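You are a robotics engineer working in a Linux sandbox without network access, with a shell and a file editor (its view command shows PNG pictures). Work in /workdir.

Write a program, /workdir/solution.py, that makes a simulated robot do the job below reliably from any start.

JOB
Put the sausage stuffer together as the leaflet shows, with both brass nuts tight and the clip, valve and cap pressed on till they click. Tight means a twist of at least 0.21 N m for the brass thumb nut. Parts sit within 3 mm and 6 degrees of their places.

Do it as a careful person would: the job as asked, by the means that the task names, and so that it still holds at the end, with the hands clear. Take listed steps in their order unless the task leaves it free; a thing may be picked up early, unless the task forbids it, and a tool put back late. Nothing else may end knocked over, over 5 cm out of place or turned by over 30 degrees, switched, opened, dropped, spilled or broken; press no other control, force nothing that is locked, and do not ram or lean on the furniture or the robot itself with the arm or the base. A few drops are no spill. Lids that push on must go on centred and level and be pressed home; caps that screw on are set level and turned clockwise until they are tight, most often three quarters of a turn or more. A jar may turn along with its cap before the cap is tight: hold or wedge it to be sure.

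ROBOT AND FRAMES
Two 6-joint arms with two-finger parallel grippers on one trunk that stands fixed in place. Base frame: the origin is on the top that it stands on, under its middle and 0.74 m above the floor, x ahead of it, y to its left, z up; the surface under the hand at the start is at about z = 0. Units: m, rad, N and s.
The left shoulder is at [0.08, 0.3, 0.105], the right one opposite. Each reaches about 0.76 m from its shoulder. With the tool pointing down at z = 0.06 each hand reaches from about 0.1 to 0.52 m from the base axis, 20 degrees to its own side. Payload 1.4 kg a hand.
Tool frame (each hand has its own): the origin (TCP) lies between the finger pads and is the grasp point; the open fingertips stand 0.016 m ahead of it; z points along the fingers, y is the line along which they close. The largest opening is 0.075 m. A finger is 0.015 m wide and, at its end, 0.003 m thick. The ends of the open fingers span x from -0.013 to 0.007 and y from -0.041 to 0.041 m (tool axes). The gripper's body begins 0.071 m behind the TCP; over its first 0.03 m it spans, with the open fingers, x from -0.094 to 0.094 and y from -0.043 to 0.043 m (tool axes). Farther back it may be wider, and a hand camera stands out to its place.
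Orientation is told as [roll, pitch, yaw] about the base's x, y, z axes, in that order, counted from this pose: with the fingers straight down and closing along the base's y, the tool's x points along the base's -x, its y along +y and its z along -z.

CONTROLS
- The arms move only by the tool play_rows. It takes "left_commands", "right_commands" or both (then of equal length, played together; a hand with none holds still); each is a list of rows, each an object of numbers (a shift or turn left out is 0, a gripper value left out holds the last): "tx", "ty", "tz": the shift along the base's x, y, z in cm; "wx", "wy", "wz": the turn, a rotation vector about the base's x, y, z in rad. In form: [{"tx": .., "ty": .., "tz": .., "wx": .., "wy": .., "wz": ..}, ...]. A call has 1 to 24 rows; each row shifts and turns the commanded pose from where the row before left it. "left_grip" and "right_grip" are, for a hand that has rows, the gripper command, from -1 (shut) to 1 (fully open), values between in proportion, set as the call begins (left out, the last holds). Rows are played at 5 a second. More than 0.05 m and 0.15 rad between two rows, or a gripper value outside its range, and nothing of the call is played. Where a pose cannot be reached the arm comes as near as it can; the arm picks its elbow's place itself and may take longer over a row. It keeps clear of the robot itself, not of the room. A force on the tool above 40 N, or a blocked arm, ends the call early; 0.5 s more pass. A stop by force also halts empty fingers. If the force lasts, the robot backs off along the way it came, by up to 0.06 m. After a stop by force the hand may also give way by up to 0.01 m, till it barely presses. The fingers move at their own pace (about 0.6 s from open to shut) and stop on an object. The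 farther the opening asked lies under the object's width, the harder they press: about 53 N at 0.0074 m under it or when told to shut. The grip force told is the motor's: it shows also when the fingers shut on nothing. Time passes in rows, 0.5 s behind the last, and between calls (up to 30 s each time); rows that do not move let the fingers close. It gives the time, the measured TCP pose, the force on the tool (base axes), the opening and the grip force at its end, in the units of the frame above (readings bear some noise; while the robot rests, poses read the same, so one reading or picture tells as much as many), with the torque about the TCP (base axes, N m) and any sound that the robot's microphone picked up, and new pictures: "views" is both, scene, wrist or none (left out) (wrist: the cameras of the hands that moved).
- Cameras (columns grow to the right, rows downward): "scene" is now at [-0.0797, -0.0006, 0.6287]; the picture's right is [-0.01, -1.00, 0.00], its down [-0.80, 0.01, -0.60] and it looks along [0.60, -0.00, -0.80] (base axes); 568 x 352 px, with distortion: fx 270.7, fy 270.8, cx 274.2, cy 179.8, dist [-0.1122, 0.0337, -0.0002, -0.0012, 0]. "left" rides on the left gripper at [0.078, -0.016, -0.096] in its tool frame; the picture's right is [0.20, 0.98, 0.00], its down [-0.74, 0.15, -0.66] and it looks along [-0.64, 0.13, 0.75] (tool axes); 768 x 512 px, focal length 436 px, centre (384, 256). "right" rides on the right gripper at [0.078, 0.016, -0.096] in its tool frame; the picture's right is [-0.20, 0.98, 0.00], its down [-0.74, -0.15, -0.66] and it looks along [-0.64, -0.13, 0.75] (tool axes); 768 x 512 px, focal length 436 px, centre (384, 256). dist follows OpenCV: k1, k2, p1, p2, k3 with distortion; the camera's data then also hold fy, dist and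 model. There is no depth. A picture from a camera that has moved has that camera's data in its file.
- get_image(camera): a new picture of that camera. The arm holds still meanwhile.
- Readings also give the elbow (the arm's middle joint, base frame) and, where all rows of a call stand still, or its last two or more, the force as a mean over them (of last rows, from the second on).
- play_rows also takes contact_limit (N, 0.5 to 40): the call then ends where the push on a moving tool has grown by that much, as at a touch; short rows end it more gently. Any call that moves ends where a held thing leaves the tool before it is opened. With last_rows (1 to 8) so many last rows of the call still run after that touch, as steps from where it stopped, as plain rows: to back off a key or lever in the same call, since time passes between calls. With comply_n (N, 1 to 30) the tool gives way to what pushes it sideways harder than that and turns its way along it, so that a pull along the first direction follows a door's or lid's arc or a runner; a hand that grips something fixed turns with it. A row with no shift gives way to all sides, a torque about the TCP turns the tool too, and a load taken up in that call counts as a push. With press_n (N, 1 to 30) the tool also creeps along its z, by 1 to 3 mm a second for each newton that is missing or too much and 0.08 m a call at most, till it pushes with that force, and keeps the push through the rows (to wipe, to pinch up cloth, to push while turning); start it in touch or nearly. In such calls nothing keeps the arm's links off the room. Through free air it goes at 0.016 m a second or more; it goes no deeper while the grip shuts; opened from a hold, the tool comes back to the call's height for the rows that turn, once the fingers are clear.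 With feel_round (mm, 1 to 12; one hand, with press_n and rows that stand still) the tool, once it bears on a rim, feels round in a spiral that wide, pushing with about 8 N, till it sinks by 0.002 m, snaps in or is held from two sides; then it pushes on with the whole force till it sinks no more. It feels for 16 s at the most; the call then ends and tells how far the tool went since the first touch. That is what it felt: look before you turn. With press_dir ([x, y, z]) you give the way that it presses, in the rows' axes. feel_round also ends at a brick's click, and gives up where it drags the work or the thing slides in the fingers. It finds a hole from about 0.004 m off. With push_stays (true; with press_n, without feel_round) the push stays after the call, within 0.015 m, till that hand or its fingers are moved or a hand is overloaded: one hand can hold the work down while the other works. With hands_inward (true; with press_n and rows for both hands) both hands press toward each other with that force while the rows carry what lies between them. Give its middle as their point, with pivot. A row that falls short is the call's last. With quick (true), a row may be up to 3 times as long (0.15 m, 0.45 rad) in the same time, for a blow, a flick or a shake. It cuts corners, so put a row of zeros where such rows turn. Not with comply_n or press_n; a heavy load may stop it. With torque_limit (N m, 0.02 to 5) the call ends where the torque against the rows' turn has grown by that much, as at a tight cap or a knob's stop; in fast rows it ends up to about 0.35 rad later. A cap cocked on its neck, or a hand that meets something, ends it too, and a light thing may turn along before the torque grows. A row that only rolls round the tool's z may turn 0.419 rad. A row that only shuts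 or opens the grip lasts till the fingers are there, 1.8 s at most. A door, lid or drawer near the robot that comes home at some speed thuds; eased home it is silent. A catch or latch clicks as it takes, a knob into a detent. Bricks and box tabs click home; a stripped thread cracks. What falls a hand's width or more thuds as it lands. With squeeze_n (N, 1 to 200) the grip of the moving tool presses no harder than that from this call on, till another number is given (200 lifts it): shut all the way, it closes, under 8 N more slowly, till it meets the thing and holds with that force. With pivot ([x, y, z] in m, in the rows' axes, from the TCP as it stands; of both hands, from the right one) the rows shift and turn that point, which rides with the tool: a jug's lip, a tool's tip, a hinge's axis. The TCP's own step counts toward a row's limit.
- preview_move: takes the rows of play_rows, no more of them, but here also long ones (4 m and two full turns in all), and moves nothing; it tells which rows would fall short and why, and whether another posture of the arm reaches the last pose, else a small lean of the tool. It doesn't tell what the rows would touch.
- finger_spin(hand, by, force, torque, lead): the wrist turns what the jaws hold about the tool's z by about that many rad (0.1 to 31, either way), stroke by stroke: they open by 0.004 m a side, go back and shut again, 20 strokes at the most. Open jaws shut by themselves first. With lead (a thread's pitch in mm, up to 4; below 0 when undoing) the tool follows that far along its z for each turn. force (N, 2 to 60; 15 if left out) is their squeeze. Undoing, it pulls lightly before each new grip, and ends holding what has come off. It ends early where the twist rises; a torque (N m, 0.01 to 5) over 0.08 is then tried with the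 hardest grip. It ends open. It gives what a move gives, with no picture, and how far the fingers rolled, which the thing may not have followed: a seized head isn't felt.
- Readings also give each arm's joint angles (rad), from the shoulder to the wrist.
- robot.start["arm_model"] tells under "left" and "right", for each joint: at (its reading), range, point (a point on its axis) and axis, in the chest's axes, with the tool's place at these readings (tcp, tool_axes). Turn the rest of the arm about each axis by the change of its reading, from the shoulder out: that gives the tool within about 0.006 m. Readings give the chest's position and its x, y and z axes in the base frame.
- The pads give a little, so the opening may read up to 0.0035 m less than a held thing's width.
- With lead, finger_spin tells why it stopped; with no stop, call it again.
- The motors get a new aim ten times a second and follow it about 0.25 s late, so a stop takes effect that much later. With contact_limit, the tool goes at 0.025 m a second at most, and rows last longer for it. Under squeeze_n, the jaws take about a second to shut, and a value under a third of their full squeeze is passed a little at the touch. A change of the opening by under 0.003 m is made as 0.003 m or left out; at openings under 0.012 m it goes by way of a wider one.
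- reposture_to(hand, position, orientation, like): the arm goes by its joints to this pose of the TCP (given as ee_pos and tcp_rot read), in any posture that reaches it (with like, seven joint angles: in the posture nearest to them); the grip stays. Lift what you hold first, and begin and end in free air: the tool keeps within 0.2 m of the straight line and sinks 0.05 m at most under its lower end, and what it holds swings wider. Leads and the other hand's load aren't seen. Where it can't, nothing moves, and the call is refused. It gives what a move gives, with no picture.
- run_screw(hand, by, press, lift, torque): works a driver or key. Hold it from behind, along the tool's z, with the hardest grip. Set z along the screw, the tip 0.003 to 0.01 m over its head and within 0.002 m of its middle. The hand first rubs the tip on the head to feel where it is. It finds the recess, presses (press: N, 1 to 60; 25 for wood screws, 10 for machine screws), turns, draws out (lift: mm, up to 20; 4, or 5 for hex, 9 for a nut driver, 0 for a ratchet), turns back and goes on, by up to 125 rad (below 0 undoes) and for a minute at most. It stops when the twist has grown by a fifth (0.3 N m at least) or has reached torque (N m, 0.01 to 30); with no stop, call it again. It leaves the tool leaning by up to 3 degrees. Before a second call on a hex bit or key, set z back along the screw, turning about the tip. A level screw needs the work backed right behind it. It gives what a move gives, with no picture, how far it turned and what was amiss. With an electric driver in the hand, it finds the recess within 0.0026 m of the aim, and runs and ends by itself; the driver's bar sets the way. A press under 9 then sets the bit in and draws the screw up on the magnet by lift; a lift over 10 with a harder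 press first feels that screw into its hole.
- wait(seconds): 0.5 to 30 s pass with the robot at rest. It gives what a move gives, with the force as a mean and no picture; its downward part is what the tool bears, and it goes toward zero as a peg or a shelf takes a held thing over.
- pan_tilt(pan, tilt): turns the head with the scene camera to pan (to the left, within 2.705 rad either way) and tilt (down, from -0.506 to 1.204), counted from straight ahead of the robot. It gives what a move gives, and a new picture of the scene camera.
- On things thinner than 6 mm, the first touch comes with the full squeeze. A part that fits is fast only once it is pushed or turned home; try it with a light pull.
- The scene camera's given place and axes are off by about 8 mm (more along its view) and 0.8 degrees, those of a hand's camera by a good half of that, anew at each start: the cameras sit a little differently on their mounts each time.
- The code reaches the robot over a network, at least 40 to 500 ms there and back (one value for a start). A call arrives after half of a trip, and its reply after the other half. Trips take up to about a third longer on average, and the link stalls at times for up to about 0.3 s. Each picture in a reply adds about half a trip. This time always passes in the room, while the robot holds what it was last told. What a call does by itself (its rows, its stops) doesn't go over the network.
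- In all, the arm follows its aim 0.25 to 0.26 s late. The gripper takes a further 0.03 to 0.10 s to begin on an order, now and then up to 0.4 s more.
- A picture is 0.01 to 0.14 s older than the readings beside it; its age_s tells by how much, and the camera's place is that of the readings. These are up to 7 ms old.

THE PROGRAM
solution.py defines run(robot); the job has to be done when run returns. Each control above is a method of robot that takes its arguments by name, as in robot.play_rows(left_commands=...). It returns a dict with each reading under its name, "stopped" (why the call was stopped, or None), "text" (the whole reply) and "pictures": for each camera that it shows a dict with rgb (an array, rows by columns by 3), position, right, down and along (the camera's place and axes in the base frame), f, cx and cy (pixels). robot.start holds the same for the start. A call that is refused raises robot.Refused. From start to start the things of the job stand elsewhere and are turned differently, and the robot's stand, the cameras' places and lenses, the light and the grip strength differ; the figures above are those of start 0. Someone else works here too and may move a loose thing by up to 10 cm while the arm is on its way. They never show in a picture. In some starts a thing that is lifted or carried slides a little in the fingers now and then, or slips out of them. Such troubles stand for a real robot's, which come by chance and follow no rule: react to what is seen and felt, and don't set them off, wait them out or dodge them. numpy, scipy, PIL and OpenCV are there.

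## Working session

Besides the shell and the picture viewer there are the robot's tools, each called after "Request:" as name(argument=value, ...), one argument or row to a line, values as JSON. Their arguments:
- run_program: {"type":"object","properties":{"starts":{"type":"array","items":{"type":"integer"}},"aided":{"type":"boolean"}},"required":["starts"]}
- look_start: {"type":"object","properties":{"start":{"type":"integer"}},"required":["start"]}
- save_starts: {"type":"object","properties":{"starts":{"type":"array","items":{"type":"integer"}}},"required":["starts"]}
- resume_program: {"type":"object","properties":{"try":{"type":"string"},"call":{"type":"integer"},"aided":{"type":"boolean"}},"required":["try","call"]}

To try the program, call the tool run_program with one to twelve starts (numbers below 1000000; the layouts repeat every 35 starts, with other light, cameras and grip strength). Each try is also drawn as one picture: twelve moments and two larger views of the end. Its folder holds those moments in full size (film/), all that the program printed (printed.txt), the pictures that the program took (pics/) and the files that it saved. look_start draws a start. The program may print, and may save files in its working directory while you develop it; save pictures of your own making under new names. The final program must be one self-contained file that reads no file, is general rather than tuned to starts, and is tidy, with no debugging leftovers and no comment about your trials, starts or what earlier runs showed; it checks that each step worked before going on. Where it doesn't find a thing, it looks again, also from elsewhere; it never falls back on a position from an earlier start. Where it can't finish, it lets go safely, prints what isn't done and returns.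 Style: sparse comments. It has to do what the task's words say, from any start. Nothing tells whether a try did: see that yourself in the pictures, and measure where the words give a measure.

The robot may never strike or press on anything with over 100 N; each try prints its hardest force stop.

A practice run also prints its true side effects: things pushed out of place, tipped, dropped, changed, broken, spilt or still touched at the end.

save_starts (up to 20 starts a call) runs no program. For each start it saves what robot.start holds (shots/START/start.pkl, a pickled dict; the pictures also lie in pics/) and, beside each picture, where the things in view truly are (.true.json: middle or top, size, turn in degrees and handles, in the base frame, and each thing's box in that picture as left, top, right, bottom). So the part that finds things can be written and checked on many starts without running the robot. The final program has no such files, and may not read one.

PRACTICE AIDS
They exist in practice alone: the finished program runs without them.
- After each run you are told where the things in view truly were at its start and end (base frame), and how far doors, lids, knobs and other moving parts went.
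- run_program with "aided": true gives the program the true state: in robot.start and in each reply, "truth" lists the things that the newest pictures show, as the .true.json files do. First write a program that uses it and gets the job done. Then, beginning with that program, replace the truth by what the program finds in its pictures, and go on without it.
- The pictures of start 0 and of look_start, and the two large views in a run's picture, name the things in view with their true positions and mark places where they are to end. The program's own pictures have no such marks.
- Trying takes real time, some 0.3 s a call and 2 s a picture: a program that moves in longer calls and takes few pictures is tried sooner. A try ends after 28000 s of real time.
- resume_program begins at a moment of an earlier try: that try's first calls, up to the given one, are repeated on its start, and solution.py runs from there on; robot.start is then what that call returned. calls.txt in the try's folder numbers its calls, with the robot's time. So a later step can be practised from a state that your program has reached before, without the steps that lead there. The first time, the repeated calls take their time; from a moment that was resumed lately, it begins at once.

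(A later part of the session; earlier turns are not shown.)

View /tmp/m.png

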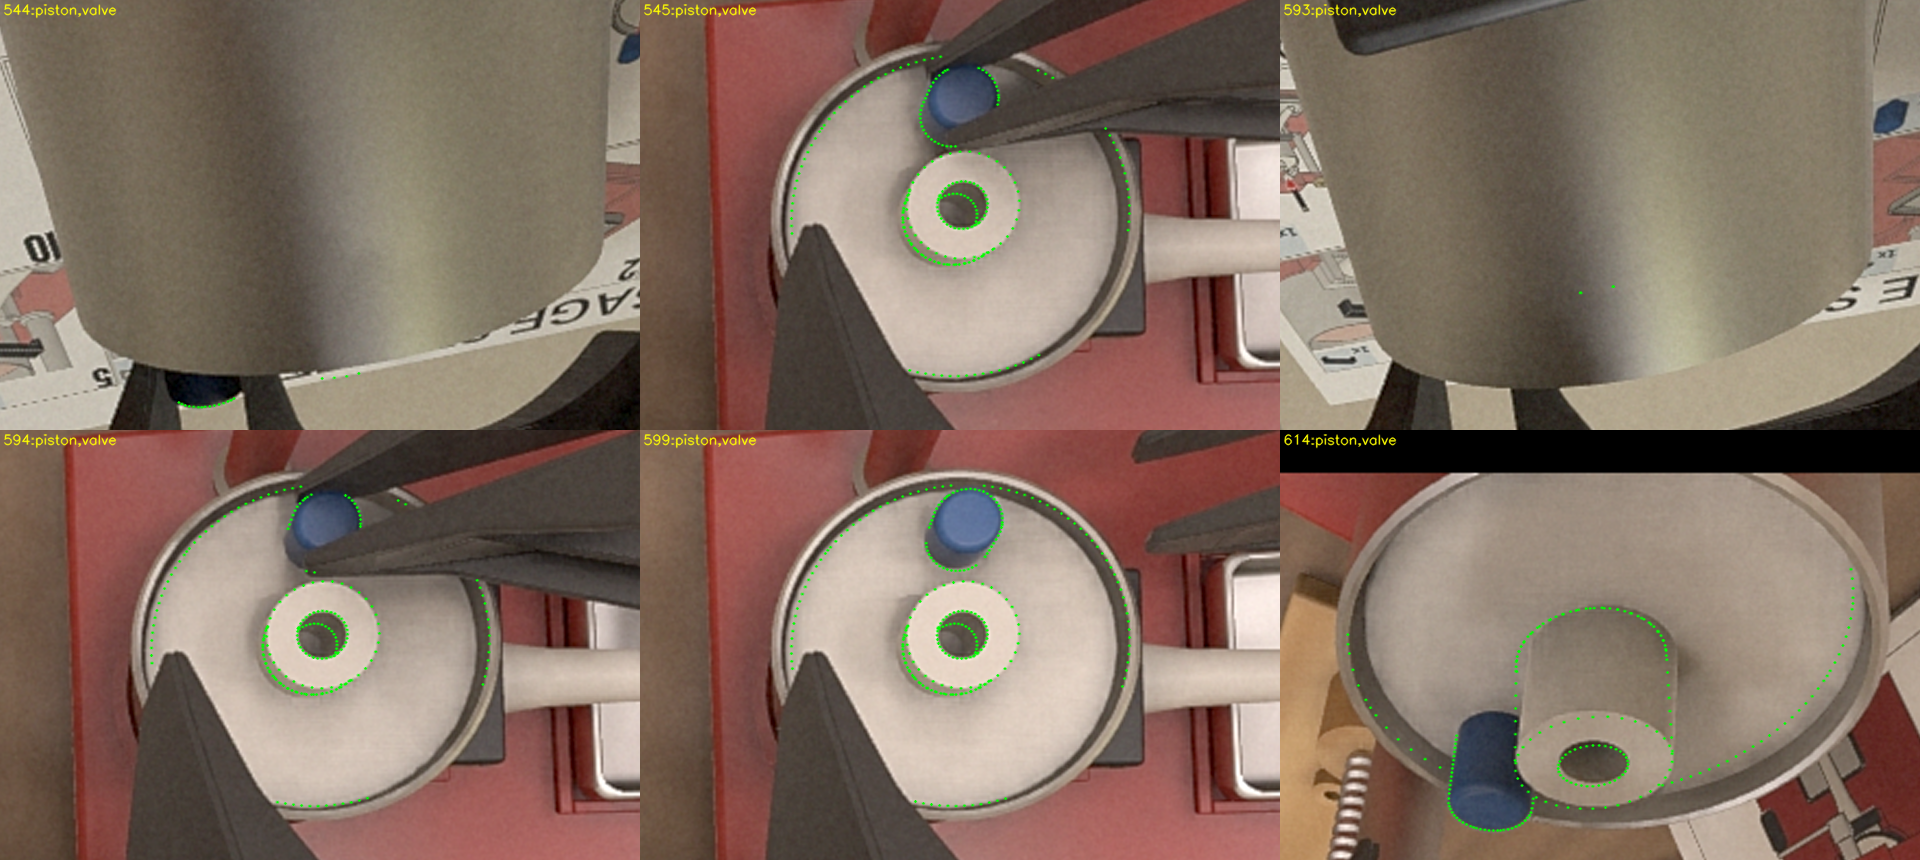

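```bash
cd /workdir; ls; wc -l src/*.py
```

```text
build.py
dev
pics
runs
shots
solution.py
src
start0
tab.py
   241 src/a_geometry.py
   140 src/b_shapes.py
   116 src/d_arm.py
   159 src/e_filter.py
   306 src/f_vision.py
   191 src/g_motion.py
   277 src/h_world.py
   214 src/i_find.py
   358 src/j_plan.py
    78 src/k_steps.py
   472 src/m_handle.py
   193 src/n_job.py
  2745 total
```

```bash
cd /workdir; cat src/a_geometry.py src/b_shapes.py src/d_arm.py
```

```text
"""Assembles the sausage stuffer: model-based vision, planned grasps and guarded insertions."""
import collections
import functools
import itertools
import re

import cv2
import numpy as np
from scipy import ndimage
from scipy.sparse import csgraph
from scipy.spatial import cKDTree

MM = 1e-3
DEG = np.pi / 180
EX, EY, EZ = np.eye(3)


# ---------------------------------------------------------------- poses

def norm(v):
    return np.sqrt(np.einsum('...i,...i->...', v, v))


def unit(v):
    v = np.asarray(v, float)
    return v / np.maximum(np.linalg.norm(v, axis=-1, keepdims=True), 1e-12)


def rot(w):
    return cv2.Rodrigues(np.asarray(w, float))[0]


def rotvec(R):
    w = np.array([R[2, 1] - R[1, 2], R[0, 2] - R[2, 0], R[1, 0] - R[0, 1]]) / 2
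    angle = np.arctan2(norm(w), (np.trace(R) - 1) / 2)
    return unit(w) * angle if angle < 3 else cv2.Rodrigues(np.array(R))[0].ravel()


def about_axis(k, angle):
    i, j = (k + 1) % 3, (k + 2) % 3
    R = np.zeros(np.shape(angle) + (3, 3))
    R[..., k, k] = 1
    R[..., i, i] = R[..., j, j] = np.cos(angle)
    R[..., j, i] = np.sin(angle)
    R[..., i, j] = -R[..., j, i]
    return R


rx, ry, rz = (functools.partial(about_axis, k) for k in range(3))


def pose(p=(0, 0, 0), R=np.eye(3)):
    T = np.zeros(np.broadcast_shapes(np.shape(p)[:-1], np.shape(R)[:-2]) + (4, 4))
    T[..., :3, :3], T[..., :3, 3], T[..., 3, 3] = R, p, 1
    return T


def inv(T):
    return np.linalg.inv(T)


def apply(T, points):
    return np.asarray(points) @ T[:3, :3].T + T[:3, 3]


def shifted(T, d):
    return pose(T[..., :3, 3] + d, T[..., :3, :3])


def turned(T, w, about):
    R = rot(w)
    return pose(about + R @ (T[:3, 3] - about), R @ T[:3, :3])


def skew(v):
    return np.array([[0, -v[2], v[1]], [v[2], 0, -v[0]], [-v[1], v[0], 0]])


def arc_factor(w):
    angle, W = max(norm(w), 1e-4), skew(w)
    return np.eye(3) + (1 - np.cos(angle)) / angle ** 2 * W + (angle - np.sin(angle)) / angle ** 3 * W @ W


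def nudge(twist):
    return pose(arc_factor(twist[3:]) @ twist[:3], rot(twist[3:]))


def twist_between(A, B):
    """The twist, in A's axes, for which A @ nudge(twist) is B."""
    D = inv(A) @ B
    w = rotvec(D[:3, :3])
    return np.r_[np.linalg.solve(arc_factor(w), D[:3, 3]), w]


def blend(A, B, t):
    R = rot(t * rotvec(B[:3, :3] @ A[:3, :3].T)) @ A[:3, :3]
    return pose(A[:3, 3] + t * (B[:3, 3] - A[:3, 3]), R)


def line(A, B, step, turn=0.08):
    """Poses from just after A up to B."""
    count = max(norm(B[:3, 3] - A[:3, 3]) / step, norm(twist_between(A, B)[3:]) / turn, 1)
    return [blend(A, B, t) for t in np.linspace(0, 1, int(np.ceil(count)) + 1)[1:]]


def spread(shift, turn):
    """Covariance of a twist from deviations in mm and degrees."""
    return np.diag(np.r_[np.broadcast_to(shift, 3) * MM, np.broadcast_to(turn, 3) * DEG] ** 2)


def adjoint(T):
    A = np.zeros((6, 6))
    A[:3, :3] = A[3:, 3:] = T[:3, :3]
    A[:3, 3:] = skew(T[:3, 3]) @ T[:3, :3]
    return A


def swing(a, b):
    """The shortest turn, as a rotation vector, that takes direction a to b."""
    w = np.cross(a, b)
    return unit(w) * np.arctan2(norm(w), np.dot(a, b))


def wrap(a):
    return (a + np.pi) % (2 * np.pi) - np.pi


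# ---------------------------------------------------------------- meshes

def filleted(corners, steps=4):
    """Turns (x, y[, radius]) corners into a polyline with arcs."""
    out = []
    for i, c in enumerate(corners):
        p = np.array(c[:2], float)
        if len(c) < 3:
            out.append(p)
            continue
        a, b = (unit(np.array(corners[k % len(corners)][:2]) - p) for k in (i - 1, i + 1))
        half = np.arccos(a @ b) / 2
        centre = p + unit(a + b) * c[2] / np.sin(half)
        u, v = (p + d * c[2] / np.tan(half) - centre for d in (a, b))
        out += [centre + c[2] * unit(u + (v - u) * t) for t in np.linspace(0, 1, steps + 1)]
    return np.array(out)


def lathe(profile, at=(0, 0, 0), R=np.eye(3), n=36):
    """A turned solid; the (r, z) profile runs out along the foot and up the outside."""
    a = np.arange(n) * 2 * np.pi / n
    rings = [np.c_[r * np.cos(a), r * np.sin(a), np.full(n, z)] for r, z in filleted(profile)]
    return np.array(rings) @ R.T + at


def slab(width, depth, corner, profile, at=(0, 0, 0), R=np.eye(3)):
    """A rounded rectangle swept along an (inset, z) profile; an inset of 99 closes it."""
    rings = []
    for inset, z in filleted(profile):
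        w, d = max(width / 2 - inset, 1e-3), max(depth / 2 - inset, 1e-3)
        r = min(corner, w / 2, d / 2)
        loop = filleted([(w, -d, r), (w, d, r), (-w, d, r), (-w, -d, r)])
        rings.append(np.c_[loop, np.full(len(loop), z)])
    return np.array(rings) @ R.T + at


def prism(outline, z0, z1, at=(0, 0, 0), R=np.eye(3)):
    loop = filleted(outline)
    middle = np.tile(loop.mean(0), (len(loop), 1))
    rings = [np.c_[xy, np.full(len(loop), z)] for xy, z in ((middle, z0), (loop, z0), (loop, z1), (middle, z1))]
    return np.array(rings) @ R.T + at


def box(x0, x1, y0, y1, z0, z1):
    (x0, x1), (y0, y1) = sorted((x0, x1)), sorted((y0, y1))
    return prism([(x1, y0), (x1, y1), (x0, y1), (x0, y0)], z0, z1)


class Mesh:
    """Quads and edges of some lofts, given in mm as (colour, rings) pairs."""

    def __init__(self, lofts):
        quads, normals, ends, sides, colours = [], [], [], [], []
        for colour, G in lofts:
            G = G * MM
            H = np.roll(G, -1, 1)
            N = unit(np.cross(H[1:] - G[:-1], G[1:] - H[:-1]))
            quads.append(np.stack([G[:-1], H[:-1], H[1:], G[1:]], 2).reshape(-1, 4, 3))
            normals.append(N.reshape(-1, 3))
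            colours += [colour] * len(normals[-1])
            rim = np.concatenate([np.zeros_like(N[:1]), N, np.zeros_like(N[:1])])
            for a, b, m, n in ((G, H, rim[:-1], rim[1:]), (G[:-1], G[1:], np.roll(N, 1, 1), N)):
                ends.append(np.stack([a, b], 2).reshape(-1, 2, 3))
                sides.append(np.stack([m, n], 2).reshape(-1, 2, 3))
        self.quads, self.normals = np.concatenate(quads), np.concatenate(normals)
        self.ends, self.sides = np.concatenate(ends), np.concatenate(sides)
        self.colours = np.array(colours)
        self.area = norm(np.cross(self.quads[:, 2] - self.quads[:, 0], self.quads[:, 3] - self.quads[:, 1])) / 2
        self.real = norm(self.ends[:, 1] - self.ends[:, 0]) > 0.05 * MM
        self.crease = (self.sides[:, 0] * self.sides[:, 1]).sum(1) < np.cos(33 * DEG)
        self.vertices = np.unique(self.quads.reshape(-1, 3).round(5), axis=0)
        self.centre = (self.vertices.min(0) + self.vertices.max(0)) / 2
        self.radius = norm(self.vertices - self.centre).max()

    def surface(self, step):
        """Evenly spread surface points with their normals and colours."""
        q = self.quads
        nu = np.ceil(np.maximum(norm(q[:, 1] - q[:, 0]), norm(q[:, 2] - q[:, 3])) / step * 1.5).astype(int)
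        nv = np.ceil(np.maximum(norm(q[:, 3] - q[:, 0]), norm(q[:, 2] - q[:, 1])) / step * 1.5).astype(int)
        count = nu * nv * (self.area > 1e-9)
        face = np.repeat(np.arange(len(q)), count)
        k = np.arange(len(face)) - np.repeat(np.cumsum(count) - count, count)
        u, v = ((k % nu[face] + 0.5) / nu[face])[:, None], ((k // nu[face] + 0.5) / nv[face])[:, None]
        p = (q[face, 0] * (1 - u) + q[face, 1] * u) * (1 - v) + (q[face, 3] * (1 - u) + q[face, 2] * u) * v
        cells = np.c_[np.floor(p / step), np.round(0.7 * self.normals[face])].astype(int)
        keep = np.unique(cells, axis=0, return_index=True)[1]
        return p[keep], self.normals[face[keep]], self.colours[face[keep]]

    def outline(self, eye):
        """Edges that show as lines from a point in the mesh's own frame."""
        facing = (self.sides * (eye - self.ends[:, :1])).sum(2) > 0
        contour = facing[:, 0] != facing[:, 1]
        return np.flatnonzero(self.real & (contour | (self.crease & facing.any(1))))

    def first_hit(self, T, rays):
        """Depth at which camera rays (z = 1) meet the mesh, posed at T in the camera's frame."""
        depth = np.full(len(rays), np.inf)
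        centre = apply(T, self.centre)
        near = np.flatnonzero(norm(np.cross(unit(rays), centre)) < self.radius)
        if not len(near):
            return depth
        eye = inv(T)[:3, 3]
        offset = (self.normals * (self.quads[:, 0] - eye)).sum(1)
        front = (offset < 0) & (self.area > 1e-9)
        q = self.quads[front] - eye
        walls = np.cross(np.roll(q, -1, 1), q).astype(np.float32)
        d = rays[near] @ T[:3, :3]
        inside = np.ones((len(d), len(q)), bool)
        for k in range(4):
            inside &= d.astype(np.float32) @ walls[:, k].T >= -1e-11
        i, j = np.nonzero(inside)
        t = offset[front][j] / np.minimum((d[i] * self.normals[front][j]).sum(1), -1e-9)
        np.minimum.at(depth, near[i], t)
        return depth


# ---------------------------------------------------------------- parts

RED, STEEL, MEAT, WHITE, BLUE, BRASS, BLACK, WOOD, PAPER, TABLE, HOLE = range(11)
FRONT = rx(np.pi / 2)
UPRIGHT, ON_SIDE, UPSIDE_DOWN = np.eye(3), rx(np.pi / 2), rx(np.pi)
ALL_ROUND = rz(np.arange(24) * 15 * DEG)
HALF_TURN = rz(np.array([0, np.pi]))
VENT = np.array([24.4, 0, 18])

# Where to pinch a part (mm): the middle, the closing axis, the width, and half the faces' length and height
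Site = collections.namedtuple('Site', 'centre axis width half_length half_height cost', defaults=[0])


class Shape:
    """A part's looks and bulk, the turns that leave it alike, how it can lie and where it can be pinched."""

    def __init__(self, lofts, alike=(UPRIGHT,), rests=(UPRIGHT,), sites=(), lean=180, glare=0.1, key=None):
        self.mesh, self.glare = Mesh(lofts), glare * MM
        self.alike, self.round, self.sites, self.lean = pose(R=np.array(alike)), len(alike) > 4, sites, lean
        self.rests = [pose(-(self.mesh.vertices @ R[2]).min() * EZ, R) for R in rests]
        self.cell = np.clip(self.mesh.radius / 30, 2.5 * MM, 6 * MM)
        skin = self.mesh.surface(self.cell / 2.5)[0]
        self.tree, self.corner = cKDTree(skin), skin.min(0) - 0.08
        empty = np.ones(np.ceil((skin.max(0) + 0.08 - self.corner) / self.cell).astype(int), bool)
        empty[tuple(((skin - self.corner) / self.cell).astype(int).T)] = False
        self.field = (ndimage.distance_transform_edt(empty) * self.cell).astype(np.float32)
        self.cloud = self.mesh.surface(np.clip(self.mesh.radius / 10, 3 * MM, 8 * MM))[0]
        self.corners = np.array(list(itertools.product(*zip(skin.min(0), skin.max(0)))))
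        self.patches = self.mesh.surface(self.mesh.radius / 12)
        self.key, point = key or (lofts[0][0], self.patches[0][self.patches[2] == lofts[0][0]].mean(0) / MM)
        self.key_point = np.multiply(point, MM)

    def angle_between(self, A, B):
        """How far two poses are turned from each other, short of the turns that leave the part alike."""
        traces = np.einsum('nij,ij->n', self.alike[:, :3, :3], A[:3, :3].T @ B[:3, :3])
        return np.arccos(np.clip(A[:3, 2] @ B[:3, 2] if self.round else (traces.max() - 1) / 2, -1, 1))

    def distance(self, points):
        cells = np.clip(((points - self.corner) / self.cell).astype(int), 0, np.array(self.field.shape) - 1)
        d = self.field[cells[..., 0], cells[..., 1], cells[..., 2]]
        near = d < 2.1 * self.cell
        d[near] = self.tree.query(points[near])[0]
        return d


def frame_shape():
    ring = [[(r * np.cos(a), r * np.sin(a), z) for r, z in ((39.7, 14), (39.7, 25.8), (46, 25.8), (46, 14))]
            for a in np.linspace(-54.6, 234.6, 56) * DEG]
    rim = [[(x * (37.1 + out), y * (26.3 + out) - 115, z) for x, y in ((1, -1), (1, 1), (-1, 1), (-1, -1))]
           for out, z in ((3.3, 14), (3.3, 17.2), (0, 17.2), (0, 14))]
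    post = [(12, 14), (12, 17.8), (9, 20.1), (9, 144), (3.7, 144), (3.7, 170), (2.5, 171.3), (0, 171.3)]
    lofts = [(RED, slab(179.7, 209.6, 4.1, [(120, 1.4), (0, 1.4, 4.2), (0, 14, 4.2), (120, 14)], at=(0, -45, 0))),
             (RED, np.array(ring)), (RED, np.array(rim))]
    for s in (-1, 1):
        lofts += [(RED, box(s * 23.5, s * 29.8, -51.7, -34.3, 14, 27.4)), (STEEL, lathe(post, at=(s * 70, 0, 0)))]
    return Shape(lofts, glare=0.3)


def barrel_shape():
    lofts = [(MEAT, lathe([(37.3, 95), (37.3, 71), (0, 71)], n=72)),
             (STEEL, lathe([(0, 0), (39.5, 0), (39.5, 95), (37.3, 95)], n=72)),
             (STEEL, box(-22, 22, -45.4, -33, 3.5, 41)), (STEEL, box(-22, 22, -53.4, -45.4, 3.5, 6.5))]
    for s in (-1, 1):
        lofts += [(STEEL, box(s * 18, s * 22.1, -53.4, -45.4, 6.5, 41)),
                  (STEEL, box(s * 13.5, s * 18, -53.4, -50.6, 6.5, 39))]
    return Shape(lofts, sites=[Site(R @ (38.4, 0, 85), R @ EX, 2.2, 1, 10) for R in ALL_ROUND],
                 lean=40, glare=0.4, key=(MEAT, (0, 0, 95)))


def horn_shape():
    flange = prism([(16.9 * x, 16.9 * y, 4.5) for x, y in ((1, -1), (1, 1), (-1, 1), (-1, -1))], 0, 4, R=FRONT)
    tube = lathe([(12.6, 4), (8.05, 32.5), (6.6, 86), (5.4, 86), (5.4, 60)], R=FRONT)
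    return Shape([(WHITE, flange), (WHITE, tube)], ry(np.arange(4) * np.pi / 2), (rx(7.2 * DEG), rx(-np.pi / 2)),
                 [Site((0, -24, 0), EX, 21, 8, 0, 0.4), Site((0, -44, 0), EX, 16, 10, 0)])


def clip_shape():
    lofts = [(BLACK, slab(52, 14.6, 1.9, [(99, 8.9), (0, 8.9), (0, 17.7, 1.9), (99, 17.7)]))]
    lofts += [(BLACK, box(s * 22.7, s * 26, -7.15, 7.15, 0, 8.9)) for s in (-1, 1)]
    return Shape(lofts, HALF_TURN, (UPRIGHT, ON_SIDE, UPSIDE_DOWN), [Site((0, 0, 9), EX, 52, 6, 8)])


def piston_shape():
    return Shape([(WHITE, lathe([(0, 0), (36, 0, 1.5), (36, 6)], n=64)), (BLUE, lathe([(36, 6), (36, 11)], n=64)),
                  (WHITE, lathe([(36, 11), (36, 18, 1), (11, 18)], n=64)),
                  (WHITE, lathe([(11, 18), (11, 36), (4.9, 36), (4.9, 18)])),
                  (HOLE, lathe([(3.05, 0), (3.05, -18)], at=VENT, n=20))],
                 sites=[Site((0, 0, 28), R @ EX, 22, 0, 8) for R in ALL_ROUND[:12]], lean=50)


def yoke_shape():
    lofts = [(RED, box(-86, 86, -15.9, 15.9, 0.3, 9.7)), (RED, box(-19.8, 33.8, -21.9, 21.9, 10, 45)),
             (STEEL, lathe([(9, 22), (9, 43.9), (0, 43.9)], at=(16, 0, 28.2), R=FRONT)),
             (STEEL, box(11.4, 20.6, -67.9, -43.9, 23.6, 32.8))]
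    lofts += [(HOLE, lathe([(r, z), (r, 0)], at=(x, 0, 0), n=24))
              for x, r, z in ((-70, 4.9, 9.7), (70, 4.9, 9.7), (0, 6.5, 45))]
    return Shape(lofts, lean=60, sites=[Site((7, -3, 33), EX, 53.6, 10, 12), Site((-5, 0, 35), EY, 43.8, 10, 10, 0.4)])


def crank_shape():
    socket = [[(5.2 * x, y, 5.2 * z) for x, z in ((1, -1), (1, 1), (-1, 1), (-1, -1))] for y in (0, -22)]
    grip = [(0, 19.8), (5.4, 19.8), (10.3, 27.2), (10.3, 60.6), (5.85, 65), (0, 65)]
    return Shape([(STEEL, lathe([(0, 0), (11, 0), (11, 22), (0, 22)], R=FRONT)), (HOLE, np.array(socket)),
                  (STEEL, box(8, 77.7, -19.8, -15.7, -6.4, 6.4)), (BLACK, lathe(grip, at=(70, 0, 0), R=FRONT))],
                 rests=(UPRIGHT, ry(np.pi)), glare=0.4, key=(BLACK, (70, -43, 0)),
                 sites=[Site((33, -17.7, 0), EY, 4.2, 12, 6.4), Site((70, -43, 0), EX, 20.6, 14, 0, 2)])


def rod_shape():
    profile = [(0, 0), (4.5, 0), (4.5, 21), (5.8, 24), (5.8, 115), (6, 116), (6, 129, 1), (0, 129)]
    return Shape([(STEEL, lathe(profile, n=20))], ALL_ROUND, (ON_SIDE,), [Site((0, 0, 120), EX, 12, 0, 8)], glare=0.4)


def board_shape():
    return Shape([(WOOD, slab(269.6, 67.3, 2, [(150, 0), (0, 0), (0, 10, 1.5), (150, 10)])),
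                  (WOOD, lathe([(15.9, 10), (15.9, 34), (5, 34), (5, 10)], at=(-105, 0, 0))),
                  (WOOD, lathe([(8, 10), (8, 17), (3, 17), (3, 10)], at=(-52.5, 0, 0)))], key=(WOOD, (0, 0, 10)))


@functools.lru_cache()
def shapes():
    lying = (UPRIGHT, ON_SIDE, UPSIDE_DOWN)
    pan = [(99, 0), (0, 0, 1.5), (0, 10), (0.25, 13.7), (1.9, 13.7), (2, 2, 1.5), (99, 2)]
    valve = [(0, -4.8), (2.2, -4.8), (2.75, -3.8), (2.75, 0), (7, 0), (7, 15.6, 1.9), (0, 15.6)]
    nut = [(3.9, 0), (11, 0), (11, 5.1), (13.6, 5.1), (13.6, 15.6), (11.8, 18), (3.9, 18), (3.9, 0)]
    cap = [(6, 0), (11, 0), (11, 21.1, 6.9), (0, 21.1)]
    sheet = slab(420, 297, 1, [(250, -2), (0, -2), (0, 0), (250, 0)], at=rx(63 * DEG) @ (0, 148.5, 0), R=rx(63 * DEG))
    return dict(
        frame=frame_shape(), barrel=barrel_shape(), horn=horn_shape(), clip=clip_shape(), piston=piston_shape(),
        yoke=yoke_shape(), crank=crank_shape(), rod=rod_shape(), board=board_shape(),
        leaflet=Shape([(PAPER, sheet)], glare=3),
        pan=Shape([(STEEL, slab(72, 50, 4.7, pan))], HALF_TURN, lean=60, glare=0.8,
                  sites=[Site((0, 0, 8), EY, 50, 12, 6), Site((34.8, 0, 8), EX, 2.4, 8, 6, 1),
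                         Site((0, 23.8, 8), EY, 2.4, 12, 6, 1), Site((-34.8, 0, 8), EX, 2.4, 8, 6, 1),
                         Site((0, -23.8, 8), EY, 2.4, 12, 6, 1)]),
        valve=Shape([(BLUE, lathe(valve, n=24))], ALL_ROUND, lying[1:], [Site((0, 0, 7.5), EX, 14, 0, 7)]),
        nut=Shape([(BRASS, lathe(nut))], ALL_ROUND, lying, [Site((0, 0, 10.4), EX, 27.4, 0, 5.3)], glare=0.25),
        cap=Shape([(BLACK, lathe(cap))], ALL_ROUND, lying, [Site((0, 0, 8.5), EX, 22, 0, 8.5)]))


# ---------------------------------------------------------------- the arms' geometry

LOW = np.array([-2.583, -1.536, 0.38, -1.536, 0.035, -2.059])
HIGH = np.array([3.019, 2.059, 3.054, 1.536, 3.107, 2.059])
STRETCH = np.array([0, 0, 0.1, 0, 0, 0])
LINKS = np.array([[0.02, 0, 0], [0, 0, 0.264], [-0.06, 0, 0.245], [0, 0, 0.0741], [0, 0, 0], [0.044, 0, 0.1662]])
FULL_OPENING = 0.075
# Cross-sections of a finger: z, back and front x, inner and outer offset from the pad (mm)
FINGER = np.array([(-59, -65.8, 8.9, 2.3, 24.6), (-13.8, -27.4, 8.1, 0, 6.4), (11.5, -9.7, 7.6, 0, 2.2),
                   (14, -3.1, 7.1, -0.5, 1.8)])


def shoulder(side):
    return np.array([0.06, 0.3 * side, 0.105])


def chain(side, q):
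    """The joints' points (the last is the TCP), their axes and the tool's pose."""
    turns = (rz(-side * q[..., 0]), ry(q[..., 1]), ry(q[..., 2]), ry(q[..., 3]),
             rx(-side * (q[..., 4] - np.pi / 2)), rz(-side * q[..., 5]))
    R, points, axes = np.eye(3), [shoulder(side) + 0 * q[..., :1]], []
    for turn, link, axis in zip(turns, LINKS, (-side * EZ, EY, EY, EY, -side * EX, -side * EZ)):
        R = R @ turn
        axes.append(R @ axis)
        points.append(points[-1] + R @ link)
    return np.stack(points, -2), np.stack(axes, -2), pose(points[-1], R)


def forward(side, q):
    return chain(side, q)[2]


def inverse(side, T):
    """Joint angles for tool poses; out of reach, the elbow lies beyond its limits."""
    w = T[..., :3, 3] - T[..., :3, :3] @ LINKS[5] - shoulder(side)
    heading = np.arctan2(w[..., 1], w[..., 0])
    M = rz(-heading) @ T[..., :3, :3]
    pitch = np.arctan2(M[..., 0, 2], M[..., 2, 2]) % (2 * np.pi)
    u = norm(w[..., :2]) - LINKS[0, 0] - LINKS[3, 2] * np.sin(pitch)
    v = w[..., 2] - LINKS[3, 2] * np.cos(pitch)
    upper, fore = norm(LINKS[1:3])
    cosine = (u * u + v * v - upper ** 2 - fore ** 2) / (2 * upper * fore)
    bend = np.arccos(np.clip(cosine, -1, 1)) - np.sqrt(2 * np.maximum(cosine - 1, 0))
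    lift = np.arctan2(u, v) - np.arctan2(fore * np.sin(bend), upper + fore * cosine)
    elbow = bend + np.arctan2(-LINKS[2, 0], LINKS[2, 2])
    return np.stack([-side * heading, lift, elbow, pitch - lift - elbow,
                     np.pi / 2 + side * np.arcsin(np.clip(M[..., 1, 2], -1, 1)),
                     -side * np.arctan2(M[..., 1, 0], M[..., 1, 1])], -1)


def gravity_torques(points, axes):
    middles = (points[1:6] + points[2:7]) / 2
    moments = np.cross(middles[None] - points[:6, None], -9.81 * EZ) * np.array([1.47, 0.98, 0.47, 0.4, 0.6])[:, None]
    return (np.einsum('jkc,jc->jk', moments, axes) * np.triu(np.ones((6, 5)), -1)).sum(1)


def finger_lofts(opening, sections=FINGER):
    lofts = []
    for s in (-1, 1):
        pad = opening / MM / 2
        rings = [[(front, s * (pad + inner), z), (front, s * (pad + outer), z),
                  (back, s * (pad + 0.4 * inner + 0.6 * outer), z), (back, s * (pad + inner), z)][::s]
                 for z, back, front, inner, outer in sections]
        lofts.append((BLACK, np.array(rings + [[np.mean(rings[-1], 0)] * 4])))
    return lofts


HAND_BODY = [(BLACK, box(-70, 10, -62, 62, -77, -54)), (BLACK, box(-94, -15, -43, 43, -101, -71)),
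             (BLACK, lathe([(0, -200), (32, -200), (32, -77), (0, -77)], at=(-44, 0, 0), n=12))]


@functools.lru_cache(200)
def hand_mesh(opening_mm):
    return Mesh(finger_lofts(opening_mm * MM) + HAND_BODY)


@functools.lru_cache(200)
def hand_balls(opening_mm):
    """Balls (centre, radius) that cover a hand and its camera; they are finest at the fingertips."""
    sections = np.r_[FINGER[:2], [(10, -13, 7.5, 0, 3.2), (16, -8, 7, 0, 3)]]
    fingers = Mesh(finger_lofts(opening_mm * MM, sections))
    fine, coarse = fingers.surface(3.5 * MM)[0], fingers.surface(9 * MM)[0]
    groups = [(fine[fine[:, 2] > -0.012], 0), (coarse[coarse[:, 2] <= -0.012], 2 * MM),
              (Mesh(HAND_BODY).surface(20 * MM)[0], 7 * MM),
              ([(x, y, -0.1) for x in (0.02, 0.05, 0.078) for y in (-0.016, 0.016)], 20 * MM)]
    return np.concatenate([np.c_[p, np.full(len(p), r)] for p, r in groups])


def link_balls(side, q):
    points = chain(side, q)[0]
    forearm = points[..., 2, :] + (rz(-side * q[..., 0]) @ ry(q[..., 1] + q[..., 2]))[..., 0] * LINKS[2, 0]
    spans = ((points[..., 1, :], points[..., 2, :], 0.05), (forearm, points[..., 3, :], 0.042),
             (points[..., 3, :], points[..., 4, :], 0.042))
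    return np.stack([np.concatenate([a + (b - a) * t, r + 0 * a[..., :1]], -1)
                     for a, b, r in spans for t in np.linspace(0, 1, 6)], -2)


def guard_gap(side, q, hand, links):
    """How far the balls of a hand and its arm are from the bases, the upper arm and the mast, which the robot guards."""
    def from_rod(balls, a, b, radius):
        offsets, along = balls[..., :3] - a, b - a
        share = np.clip((offsets * along).sum(-1, keepdims=True) / norm(along)[..., None] ** 2, 0, 1)
        return (norm(offsets - share * along) - balls[..., 3]).min(-1) - radius

    both, points = np.concatenate([hand, links], -2), chain(side, q)[0][..., None, :]
    return np.min([from_rod(hand, shoulder(side) - 0.2 * EZ, shoulder(side) - 0.06 * EZ, 0.08),
                   from_rod(both, shoulder(-side) - 0.2 * EZ, shoulder(-side) - 0.06 * EZ, 0.08),
                   from_rod(hand, points[..., 1, :, :], points[..., 2, :, :], 0.051),
                   from_rod(both, -0.013 * EX, -0.013 * EX + EZ, 0.037)], 0)


def placed_balls(T, balls):
    centres = balls[:, :3] @ np.swapaxes(T[..., :3, :3], -1, -2) + T[..., None, :3, 3]
    return np.concatenate([centres, np.broadcast_to(balls[:, 3:], centres[..., :1].shape)], -1)
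```

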